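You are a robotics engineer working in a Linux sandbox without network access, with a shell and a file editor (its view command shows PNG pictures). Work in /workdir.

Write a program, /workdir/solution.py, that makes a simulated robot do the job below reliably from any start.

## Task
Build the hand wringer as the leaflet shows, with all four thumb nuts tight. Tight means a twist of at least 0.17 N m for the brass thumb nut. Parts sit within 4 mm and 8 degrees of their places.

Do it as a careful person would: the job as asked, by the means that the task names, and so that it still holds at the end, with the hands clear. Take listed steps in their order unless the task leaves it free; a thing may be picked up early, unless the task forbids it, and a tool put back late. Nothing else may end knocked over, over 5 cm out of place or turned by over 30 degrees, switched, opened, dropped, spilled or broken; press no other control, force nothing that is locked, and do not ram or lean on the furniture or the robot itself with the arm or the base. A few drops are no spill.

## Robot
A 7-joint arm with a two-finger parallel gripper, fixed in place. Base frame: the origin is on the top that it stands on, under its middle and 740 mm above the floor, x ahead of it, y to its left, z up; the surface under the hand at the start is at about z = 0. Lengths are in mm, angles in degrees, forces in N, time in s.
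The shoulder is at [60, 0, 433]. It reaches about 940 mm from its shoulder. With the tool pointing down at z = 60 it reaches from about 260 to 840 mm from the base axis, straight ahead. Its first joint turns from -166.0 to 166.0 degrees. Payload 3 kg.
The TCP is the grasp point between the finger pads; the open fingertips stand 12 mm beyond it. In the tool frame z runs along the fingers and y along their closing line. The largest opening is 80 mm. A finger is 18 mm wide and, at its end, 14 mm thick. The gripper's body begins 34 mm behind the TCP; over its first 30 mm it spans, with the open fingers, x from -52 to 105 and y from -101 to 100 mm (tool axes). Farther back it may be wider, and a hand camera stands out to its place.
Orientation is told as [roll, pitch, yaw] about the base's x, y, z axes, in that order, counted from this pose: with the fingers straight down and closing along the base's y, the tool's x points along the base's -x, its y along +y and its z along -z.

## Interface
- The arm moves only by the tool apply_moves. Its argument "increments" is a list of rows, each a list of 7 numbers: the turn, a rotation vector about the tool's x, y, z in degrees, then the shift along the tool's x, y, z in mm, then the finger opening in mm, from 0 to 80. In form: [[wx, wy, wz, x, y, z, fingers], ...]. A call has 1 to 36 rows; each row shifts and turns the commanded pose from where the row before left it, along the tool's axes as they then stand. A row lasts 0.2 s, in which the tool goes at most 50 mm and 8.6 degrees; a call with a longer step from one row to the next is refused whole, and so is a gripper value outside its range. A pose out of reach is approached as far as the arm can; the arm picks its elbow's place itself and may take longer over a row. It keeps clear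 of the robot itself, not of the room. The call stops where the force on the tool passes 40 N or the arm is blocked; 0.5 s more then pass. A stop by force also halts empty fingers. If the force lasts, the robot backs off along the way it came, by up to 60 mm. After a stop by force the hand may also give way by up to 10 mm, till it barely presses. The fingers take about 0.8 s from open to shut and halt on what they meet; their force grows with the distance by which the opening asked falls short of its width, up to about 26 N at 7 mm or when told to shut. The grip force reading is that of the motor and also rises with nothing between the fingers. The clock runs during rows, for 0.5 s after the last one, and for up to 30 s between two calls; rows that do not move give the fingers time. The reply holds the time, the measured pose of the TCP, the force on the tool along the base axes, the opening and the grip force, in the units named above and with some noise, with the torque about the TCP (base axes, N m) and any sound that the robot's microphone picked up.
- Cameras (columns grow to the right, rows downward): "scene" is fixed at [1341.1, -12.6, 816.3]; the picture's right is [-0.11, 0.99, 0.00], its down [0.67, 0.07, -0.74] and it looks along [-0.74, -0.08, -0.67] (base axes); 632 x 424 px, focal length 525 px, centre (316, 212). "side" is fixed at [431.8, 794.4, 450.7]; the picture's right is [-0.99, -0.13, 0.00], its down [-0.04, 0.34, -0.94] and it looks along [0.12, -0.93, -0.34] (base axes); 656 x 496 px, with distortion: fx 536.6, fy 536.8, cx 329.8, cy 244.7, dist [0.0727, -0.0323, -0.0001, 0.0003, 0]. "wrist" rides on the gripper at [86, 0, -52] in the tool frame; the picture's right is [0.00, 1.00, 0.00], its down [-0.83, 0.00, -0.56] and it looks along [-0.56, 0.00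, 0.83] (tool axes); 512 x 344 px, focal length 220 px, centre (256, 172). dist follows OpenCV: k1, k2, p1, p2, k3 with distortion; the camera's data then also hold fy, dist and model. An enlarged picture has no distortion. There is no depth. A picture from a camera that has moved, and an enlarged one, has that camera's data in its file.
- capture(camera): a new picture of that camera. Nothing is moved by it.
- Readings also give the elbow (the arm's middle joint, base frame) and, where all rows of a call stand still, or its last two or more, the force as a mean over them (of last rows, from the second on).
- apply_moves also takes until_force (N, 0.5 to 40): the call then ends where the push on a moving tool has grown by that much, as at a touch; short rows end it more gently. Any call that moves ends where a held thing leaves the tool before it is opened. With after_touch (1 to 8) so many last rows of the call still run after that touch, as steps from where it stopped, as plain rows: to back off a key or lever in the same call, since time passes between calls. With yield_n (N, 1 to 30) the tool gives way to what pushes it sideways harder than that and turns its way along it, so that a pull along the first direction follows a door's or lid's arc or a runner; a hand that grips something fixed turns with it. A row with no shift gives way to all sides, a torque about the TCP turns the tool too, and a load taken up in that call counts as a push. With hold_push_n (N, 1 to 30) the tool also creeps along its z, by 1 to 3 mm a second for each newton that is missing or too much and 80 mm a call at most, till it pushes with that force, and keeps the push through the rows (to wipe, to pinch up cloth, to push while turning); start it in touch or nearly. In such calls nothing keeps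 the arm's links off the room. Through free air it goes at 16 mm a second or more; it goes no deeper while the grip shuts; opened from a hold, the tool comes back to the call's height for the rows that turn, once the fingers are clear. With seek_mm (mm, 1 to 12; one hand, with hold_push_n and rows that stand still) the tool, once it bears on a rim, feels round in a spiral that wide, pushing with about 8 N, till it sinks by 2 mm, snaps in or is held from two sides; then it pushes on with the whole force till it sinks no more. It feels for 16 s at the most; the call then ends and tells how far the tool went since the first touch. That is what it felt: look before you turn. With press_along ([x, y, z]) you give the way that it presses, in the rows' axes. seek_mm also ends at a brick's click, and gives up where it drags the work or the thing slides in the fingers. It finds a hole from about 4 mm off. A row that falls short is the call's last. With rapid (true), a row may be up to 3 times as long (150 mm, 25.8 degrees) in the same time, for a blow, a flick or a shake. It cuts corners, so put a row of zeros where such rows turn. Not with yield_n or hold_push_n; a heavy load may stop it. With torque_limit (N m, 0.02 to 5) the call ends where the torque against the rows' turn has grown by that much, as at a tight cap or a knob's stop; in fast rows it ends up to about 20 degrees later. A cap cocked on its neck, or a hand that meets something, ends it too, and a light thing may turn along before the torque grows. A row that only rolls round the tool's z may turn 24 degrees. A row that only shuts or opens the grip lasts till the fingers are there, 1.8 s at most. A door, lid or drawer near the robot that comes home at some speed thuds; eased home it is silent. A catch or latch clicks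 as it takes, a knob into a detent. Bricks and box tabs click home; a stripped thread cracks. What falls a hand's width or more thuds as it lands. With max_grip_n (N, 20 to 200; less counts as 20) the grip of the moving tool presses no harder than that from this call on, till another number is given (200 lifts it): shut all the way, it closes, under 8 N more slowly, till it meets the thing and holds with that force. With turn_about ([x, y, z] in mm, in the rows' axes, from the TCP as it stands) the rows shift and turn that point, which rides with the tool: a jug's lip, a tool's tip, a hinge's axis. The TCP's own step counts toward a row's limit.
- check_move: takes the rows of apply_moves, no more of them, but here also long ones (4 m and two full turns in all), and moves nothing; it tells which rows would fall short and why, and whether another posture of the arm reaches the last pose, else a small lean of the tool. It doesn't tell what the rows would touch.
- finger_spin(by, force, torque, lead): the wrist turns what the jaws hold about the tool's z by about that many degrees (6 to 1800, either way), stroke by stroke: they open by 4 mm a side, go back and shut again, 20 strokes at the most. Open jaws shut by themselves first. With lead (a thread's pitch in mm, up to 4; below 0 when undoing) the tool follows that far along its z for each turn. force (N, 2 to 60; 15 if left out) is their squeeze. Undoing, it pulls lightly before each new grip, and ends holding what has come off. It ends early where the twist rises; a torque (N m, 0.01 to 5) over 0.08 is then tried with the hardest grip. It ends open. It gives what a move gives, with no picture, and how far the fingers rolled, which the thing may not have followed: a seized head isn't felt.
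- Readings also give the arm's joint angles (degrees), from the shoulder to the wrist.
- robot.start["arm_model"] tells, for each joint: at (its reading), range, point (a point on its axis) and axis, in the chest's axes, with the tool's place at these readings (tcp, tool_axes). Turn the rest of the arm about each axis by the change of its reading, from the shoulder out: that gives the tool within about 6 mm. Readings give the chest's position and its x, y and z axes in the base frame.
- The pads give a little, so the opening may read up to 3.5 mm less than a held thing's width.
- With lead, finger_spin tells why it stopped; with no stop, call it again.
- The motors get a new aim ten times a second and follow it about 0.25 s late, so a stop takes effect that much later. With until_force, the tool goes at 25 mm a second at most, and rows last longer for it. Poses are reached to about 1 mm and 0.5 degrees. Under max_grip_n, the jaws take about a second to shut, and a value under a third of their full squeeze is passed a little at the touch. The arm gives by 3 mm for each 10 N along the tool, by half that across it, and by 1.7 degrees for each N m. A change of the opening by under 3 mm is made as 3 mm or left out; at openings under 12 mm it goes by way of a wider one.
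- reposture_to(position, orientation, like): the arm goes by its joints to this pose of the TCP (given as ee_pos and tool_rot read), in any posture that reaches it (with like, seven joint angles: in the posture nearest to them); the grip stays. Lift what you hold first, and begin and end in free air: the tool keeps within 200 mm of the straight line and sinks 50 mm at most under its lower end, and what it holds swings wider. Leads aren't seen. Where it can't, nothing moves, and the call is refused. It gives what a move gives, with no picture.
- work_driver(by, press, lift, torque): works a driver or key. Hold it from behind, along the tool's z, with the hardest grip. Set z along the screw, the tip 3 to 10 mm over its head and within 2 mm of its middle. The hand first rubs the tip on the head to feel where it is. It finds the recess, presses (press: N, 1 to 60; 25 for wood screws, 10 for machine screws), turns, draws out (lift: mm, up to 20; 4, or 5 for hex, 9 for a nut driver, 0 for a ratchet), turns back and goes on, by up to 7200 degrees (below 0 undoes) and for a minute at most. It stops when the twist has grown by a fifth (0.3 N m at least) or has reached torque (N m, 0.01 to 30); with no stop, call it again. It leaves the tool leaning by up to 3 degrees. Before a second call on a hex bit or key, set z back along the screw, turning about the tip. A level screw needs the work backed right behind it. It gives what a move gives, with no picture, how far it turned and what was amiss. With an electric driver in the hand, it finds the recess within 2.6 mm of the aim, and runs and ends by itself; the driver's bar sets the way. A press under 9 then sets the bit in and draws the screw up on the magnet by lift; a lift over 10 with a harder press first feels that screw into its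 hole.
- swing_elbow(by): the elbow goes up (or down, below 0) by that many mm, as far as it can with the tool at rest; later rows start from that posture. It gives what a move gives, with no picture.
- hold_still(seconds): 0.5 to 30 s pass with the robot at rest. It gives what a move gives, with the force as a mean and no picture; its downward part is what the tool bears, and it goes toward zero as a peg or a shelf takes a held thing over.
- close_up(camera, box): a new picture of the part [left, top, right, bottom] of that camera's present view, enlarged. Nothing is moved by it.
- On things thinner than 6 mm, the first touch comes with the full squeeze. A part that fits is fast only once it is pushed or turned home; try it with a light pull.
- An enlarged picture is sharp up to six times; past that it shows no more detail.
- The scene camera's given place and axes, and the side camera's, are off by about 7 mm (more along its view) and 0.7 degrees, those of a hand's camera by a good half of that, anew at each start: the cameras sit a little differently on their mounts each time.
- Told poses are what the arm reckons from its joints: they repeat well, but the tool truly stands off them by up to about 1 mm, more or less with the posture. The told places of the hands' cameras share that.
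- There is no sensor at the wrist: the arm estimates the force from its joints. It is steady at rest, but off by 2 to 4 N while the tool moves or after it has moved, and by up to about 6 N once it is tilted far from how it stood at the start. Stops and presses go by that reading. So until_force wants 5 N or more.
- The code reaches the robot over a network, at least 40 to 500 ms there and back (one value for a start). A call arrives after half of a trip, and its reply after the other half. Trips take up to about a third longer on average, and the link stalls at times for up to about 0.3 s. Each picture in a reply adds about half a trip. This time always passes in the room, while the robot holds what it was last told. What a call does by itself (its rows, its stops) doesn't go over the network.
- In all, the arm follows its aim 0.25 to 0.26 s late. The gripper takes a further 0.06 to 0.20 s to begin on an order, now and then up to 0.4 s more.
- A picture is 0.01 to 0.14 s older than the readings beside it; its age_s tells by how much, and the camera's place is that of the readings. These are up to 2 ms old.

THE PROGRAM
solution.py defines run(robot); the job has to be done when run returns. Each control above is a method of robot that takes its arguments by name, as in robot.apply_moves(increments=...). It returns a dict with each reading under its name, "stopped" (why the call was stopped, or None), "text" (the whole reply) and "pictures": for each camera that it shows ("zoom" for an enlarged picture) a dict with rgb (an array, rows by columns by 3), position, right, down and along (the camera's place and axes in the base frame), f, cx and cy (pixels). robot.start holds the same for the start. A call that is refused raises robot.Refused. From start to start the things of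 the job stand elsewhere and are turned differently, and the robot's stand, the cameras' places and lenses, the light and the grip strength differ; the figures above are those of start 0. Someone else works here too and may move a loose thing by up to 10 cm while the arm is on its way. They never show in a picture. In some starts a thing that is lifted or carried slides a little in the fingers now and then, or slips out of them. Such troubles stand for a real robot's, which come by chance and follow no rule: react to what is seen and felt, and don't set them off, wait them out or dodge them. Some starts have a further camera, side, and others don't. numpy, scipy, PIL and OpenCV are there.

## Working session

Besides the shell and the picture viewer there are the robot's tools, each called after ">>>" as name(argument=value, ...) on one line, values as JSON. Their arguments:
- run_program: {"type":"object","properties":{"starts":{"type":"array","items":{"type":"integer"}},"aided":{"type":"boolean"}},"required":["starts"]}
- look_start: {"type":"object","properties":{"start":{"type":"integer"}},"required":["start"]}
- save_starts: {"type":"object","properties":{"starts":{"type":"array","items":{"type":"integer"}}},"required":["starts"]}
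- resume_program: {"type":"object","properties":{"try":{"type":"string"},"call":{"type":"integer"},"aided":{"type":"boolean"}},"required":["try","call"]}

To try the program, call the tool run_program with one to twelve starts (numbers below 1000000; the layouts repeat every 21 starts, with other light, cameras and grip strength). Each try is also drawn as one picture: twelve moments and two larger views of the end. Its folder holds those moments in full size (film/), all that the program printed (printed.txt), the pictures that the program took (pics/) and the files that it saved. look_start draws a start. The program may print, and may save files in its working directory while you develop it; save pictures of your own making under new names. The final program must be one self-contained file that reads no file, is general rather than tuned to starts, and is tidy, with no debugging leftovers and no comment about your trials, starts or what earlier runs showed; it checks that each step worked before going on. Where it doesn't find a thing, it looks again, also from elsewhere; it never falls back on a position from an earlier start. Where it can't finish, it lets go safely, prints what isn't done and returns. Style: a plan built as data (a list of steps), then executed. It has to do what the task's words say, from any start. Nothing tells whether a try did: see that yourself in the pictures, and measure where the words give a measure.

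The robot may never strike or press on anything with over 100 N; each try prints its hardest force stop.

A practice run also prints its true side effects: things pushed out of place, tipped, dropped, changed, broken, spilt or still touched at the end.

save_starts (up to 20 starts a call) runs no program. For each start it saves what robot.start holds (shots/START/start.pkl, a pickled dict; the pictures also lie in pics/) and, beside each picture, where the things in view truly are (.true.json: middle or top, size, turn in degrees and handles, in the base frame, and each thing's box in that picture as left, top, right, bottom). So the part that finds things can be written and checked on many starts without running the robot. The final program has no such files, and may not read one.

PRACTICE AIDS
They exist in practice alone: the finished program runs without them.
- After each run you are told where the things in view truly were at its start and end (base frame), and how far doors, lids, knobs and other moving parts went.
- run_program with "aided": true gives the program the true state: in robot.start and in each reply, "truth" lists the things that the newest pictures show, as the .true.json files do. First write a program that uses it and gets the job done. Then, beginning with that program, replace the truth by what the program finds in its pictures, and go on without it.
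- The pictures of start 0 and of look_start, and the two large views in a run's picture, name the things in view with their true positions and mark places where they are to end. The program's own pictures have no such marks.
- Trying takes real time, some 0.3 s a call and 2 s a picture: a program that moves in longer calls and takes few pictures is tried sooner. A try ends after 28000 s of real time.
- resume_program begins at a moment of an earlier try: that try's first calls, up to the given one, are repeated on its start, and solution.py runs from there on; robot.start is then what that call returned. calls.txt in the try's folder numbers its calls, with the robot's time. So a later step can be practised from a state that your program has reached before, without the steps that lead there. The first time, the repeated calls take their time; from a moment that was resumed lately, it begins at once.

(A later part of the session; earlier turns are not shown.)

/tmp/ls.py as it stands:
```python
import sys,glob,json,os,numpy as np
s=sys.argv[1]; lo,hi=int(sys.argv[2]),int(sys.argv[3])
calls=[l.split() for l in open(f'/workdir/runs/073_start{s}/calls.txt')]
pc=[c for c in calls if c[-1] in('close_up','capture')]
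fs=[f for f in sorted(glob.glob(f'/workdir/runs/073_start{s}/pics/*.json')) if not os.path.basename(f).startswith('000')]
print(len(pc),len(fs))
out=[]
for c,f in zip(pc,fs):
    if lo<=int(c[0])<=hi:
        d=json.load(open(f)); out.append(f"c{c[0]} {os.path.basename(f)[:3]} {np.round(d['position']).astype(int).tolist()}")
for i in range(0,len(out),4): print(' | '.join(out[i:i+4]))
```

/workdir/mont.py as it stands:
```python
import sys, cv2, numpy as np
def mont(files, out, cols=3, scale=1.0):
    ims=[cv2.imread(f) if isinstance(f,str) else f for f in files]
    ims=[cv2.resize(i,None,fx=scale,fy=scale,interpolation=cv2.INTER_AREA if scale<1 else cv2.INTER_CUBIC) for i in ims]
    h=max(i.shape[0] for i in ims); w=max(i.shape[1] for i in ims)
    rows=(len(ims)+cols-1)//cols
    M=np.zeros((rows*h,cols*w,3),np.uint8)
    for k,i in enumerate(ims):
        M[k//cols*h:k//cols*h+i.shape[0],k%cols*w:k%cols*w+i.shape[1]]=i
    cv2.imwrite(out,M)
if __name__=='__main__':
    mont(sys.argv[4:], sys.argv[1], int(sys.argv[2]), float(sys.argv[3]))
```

```bash
cd /workdir; python3 /tmp/ls.py 154 560 650; sed -n 612,664p runs/073_start154/calls.txt | tr '\n' ';'; echo; sed -n 208,232p runs/073_start155/calls.txt | tr '\n' ';'; python3 - <<'E'
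import cv2
from mont import mont
ims=[]
for s,ns in ((155,(250,255,256,270,271,288,304,319)),(156,(323,331,332,369))):
    for n in ns:
        import glob
        f=glob.glob(f'runs/073_start{s}/pics/{n:03d}_*.png')[0]
        im=cv2.imread(f); k=min(450/im.shape[1],320/im.shape[0]); im=cv2.resize(im,None,fx=k,fy=k); cv2.putText(im,f'{s}/{n}',(5,20),0,0.6,(0,0,255),2); ims.append(im)
mont(ims,'v/m.png',4,1.0)
E
```

```text
167 167
c563 617 [604, -375, 297] | c564 618 [604, -375, 297] | c568 623 [540, -366, 233] | c591 647 [604, -375, 291]
c592 648 [604, -375, 291] | c597 653 [255, 14, 154] | c605 662 [374, -191, 255] | c606 663 [374, -191, 255]
c610 667 [375, -192, 248] | c611 668 [375, -192, 248] | c620 677 [404, -208, 296] | c621 678 [404, -208, 296]
c625 682 [349, -248, 233] | c648 707 [414, -259, 291] | c649 708 [414, -259, 291]
612 1053.2 s apply_moves;613 1055.8 s apply_moves;614 1056.6 s apply_moves;615 1057.6 s apply_moves;616 1059.3 s apply_moves;617 1060.3 s apply_moves;618 1061.5 s reposture_to;619 1062.6 s hold_still;620 1062.7 s close_up;621 1063.1 s close_up;622 1064.4 s apply_moves;623 1066.2 s reposture_to;624 1067.3 s hold_still;625 1067.4 s close_up;626 1070.5 s apply_moves;627 1072.9 s apply_moves;628 1079.8 s apply_moves;629 1086.4 s apply_moves;630 1093.2 s apply_moves;631 1099.8 s apply_moves;632 1106.5 s apply_moves;633 1113.3 s apply_moves;634 1119.9 s apply_moves;635 1126.5 s apply_moves;636 1133.1 s apply_moves;637 1139.9 s apply_moves;638 1141.2 s apply_moves;639 1142.3 s hold_still;640 1143.2 s apply_moves;641 1144.8 s apply_moves;642 1146.9 s apply_moves;643 1147.9 s apply_moves;644 1149.7 s apply_moves;645 1150.7 s apply_moves;646 1152.5 s reposture_to;647 1153.6 s hold_still;648 1153.7 s close_up;649 1154.2 s close_up;650 1155.6 s apply_moves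;651 1158.5 s reposture_to;652 1159.6 s hold_still;653 1159.6 s close_up;654 1161.5 s apply_moves;655 1165.0 s apply_moves;656 1166.7 s apply_moves;657 1168.7 s apply_moves;658 1171.8 s apply_moves;659 1174.0 s reposture_to;660 1175.2 s apply_moves;661 1177.0 s apply_moves;662 1178.0 s hold_still;663 1178.1 s close_up;664 1178.6 s close_up;
208 438.3 s close_up;209 439.4 s close_up;210 441.2 s apply_moves;211 444.4 s apply_moves;212 445.9 s hold_still;213 446.5 s close_up;214 447.4 s close_up;215 449.2 s apply_moves;216 452.0 s apply_moves;217 454.9 s apply_moves;218 456.9 s apply_moves;219 458.5 s apply_moves;220 464.2 s apply_moves;221 465.7 s apply_moves;222 467.9 s apply_moves;223 470.3 s apply_moves;224 471.6 s reposture_to;225 472.8 s apply_moves;226 474.3 s hold_still;227 474.8 s close_up;228 476.0 s close_up;229 477.8 s apply_moves;230 480.4 s apply_moves;231 481.9 s apply_moves;232 484.1 s apply_moves;
```

View /workdir/v/m.png

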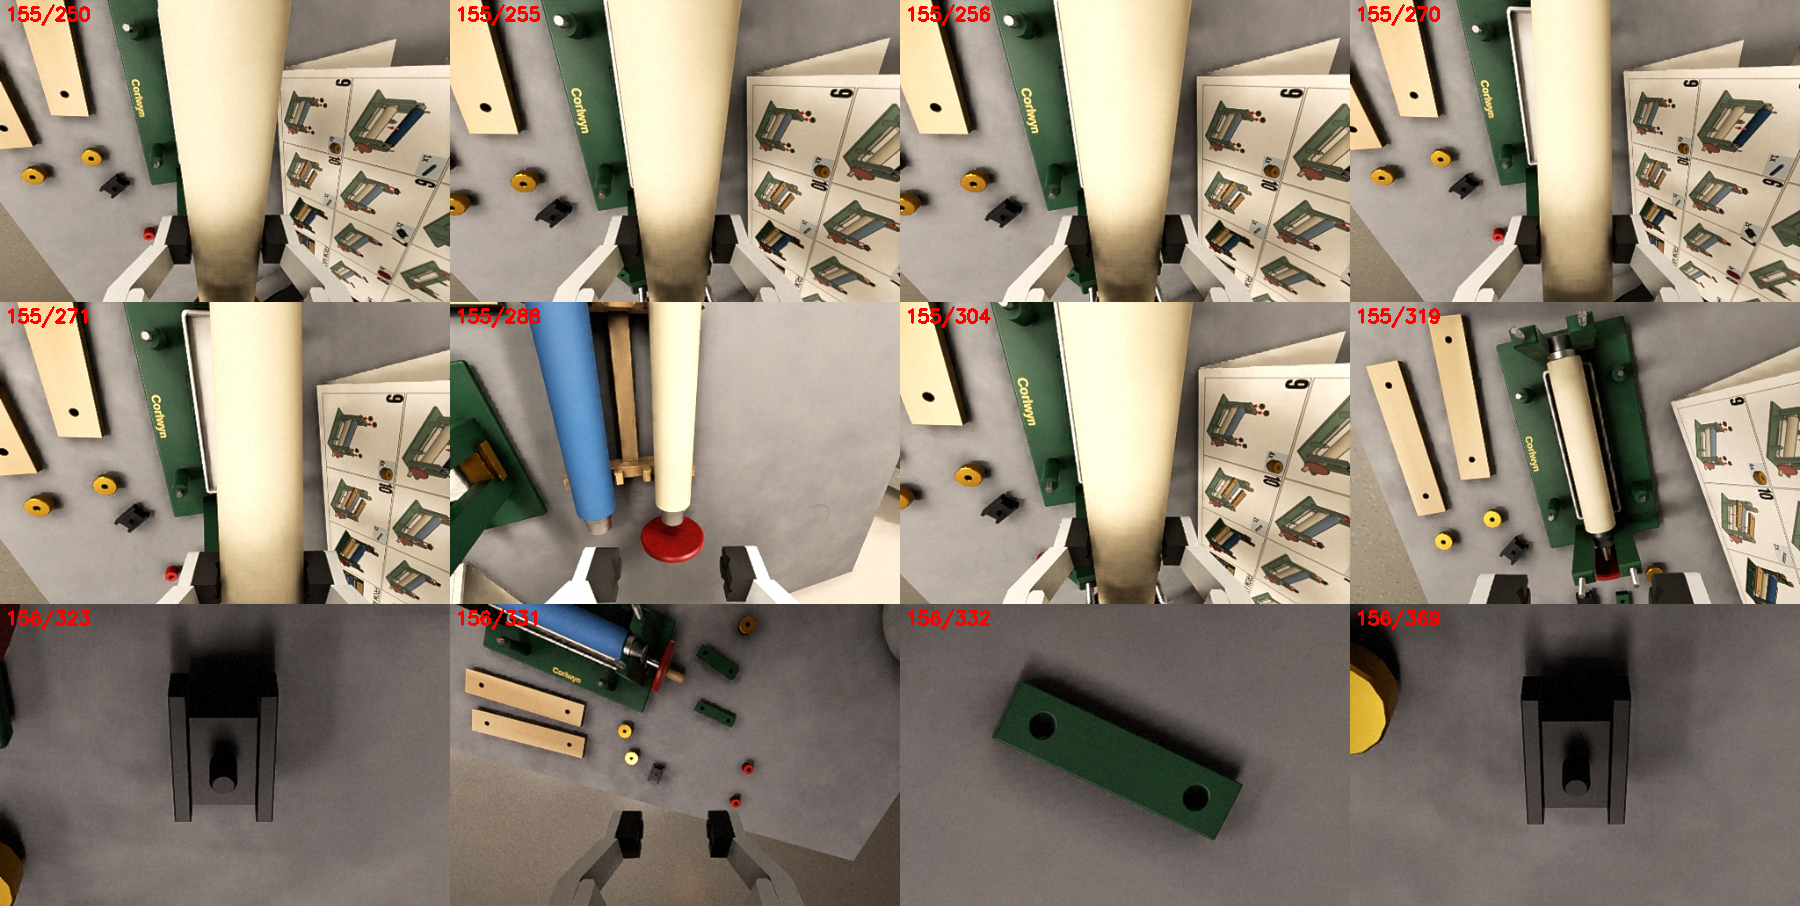

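```bash
cd /workdir; python3 /tmp/ls.py 154 40 260; md5sum solution.py final_solution.txt runs/073_start159/solution.py; python3 -m py_compile solution.py && echo compiles
```

```text
167 167
c40 048 [558, -137, 340] | c41 049 [558, -137, 340] | c44 053 [685, -486, 340] | c45 054 [685, -486, 340]
c46 055 [685, -486, 340] | c49 059 [451, -450, 340] | c50 060 [450, -450, 340] | c51 061 [451, -450, 341]
c52 062 [450, -450, 340] | c55 066 [287, -165, 340] | c56 067 [287, -165, 340] | c60 072 [682, -200, 188]
c68 083 [707, -192, 350] | c69 084 [707, -192, 350] | c73 089 [231, 54, 212] | c83 102 [516, -162, 273]
c84 103 [516, -162, 273] | c88 108 [478, -226, 130] | c89 109 [478, -226, 130] | c98 119 [490, -235, 256]
c99 120 [490, -235, 256] | c103 125 [488, -24, 132] | c111 134 [592, -398, 232] | c112 135 [592, -398, 232]
c116 139 [592, -398, 199] | c117 140 [592, -398, 199] | c127 152 [633, -323, 230] | c128 153 [633, -323, 230]
c132 158 [432, 76, 132] | c140 167 [402, -280, 232] | c141 168 [402, -280, 232] | c145 172 [401, -280, 198]
c146 173 [401, -280, 198] | c156 185 [451, -207, 230] | c157 186 [451, -207, 230] | c163 193 [620, -548, 191]
c174 206 [730, -408, 231] | c184 217 [615, -252, 273] | c185 218 [615, -252, 273] | c189 223 [592, -296, 215]
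c190 224 [592, -296, 215] | c199 234 [594, -292, 393] | c200 235 [594, -292, 393] | c204 239 [587, -477, 214]
c215 252 [720, -416, 238] | c225 262 [509, -186, 272] | c226 263 [509, -186, 272] | c230 268 [483, -230, 234]
c231 269 [483, -230, 234] | c240 279 [480, -229, 373] | c241 280 [480, -229, 373] | c246 285 [483, -124, 136]
c255 295 [592, -398, 236] | c256 296 [592, -398, 236] | c260 300 [593, -398, 202]
941807064a624f6bd225cf9a98bb069a  solution.py
941807064a624f6bd225cf9a98bb069a  final_solution.txt
941807064a624f6bd225cf9a98bb069a  runs/073_start159/solution.py
compiles
```

View /workdir/runs/073_start154/film.png

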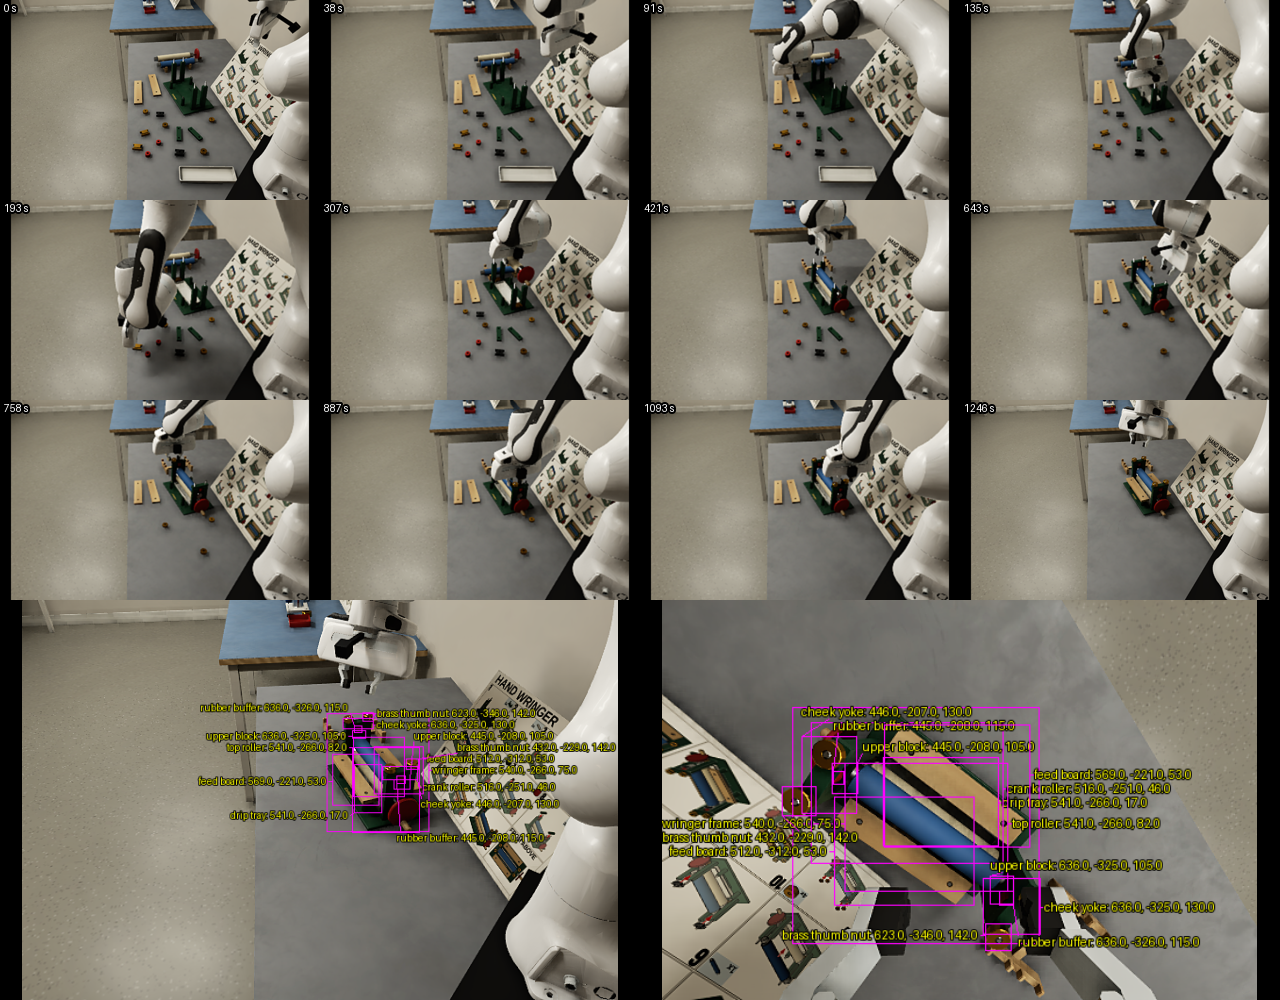

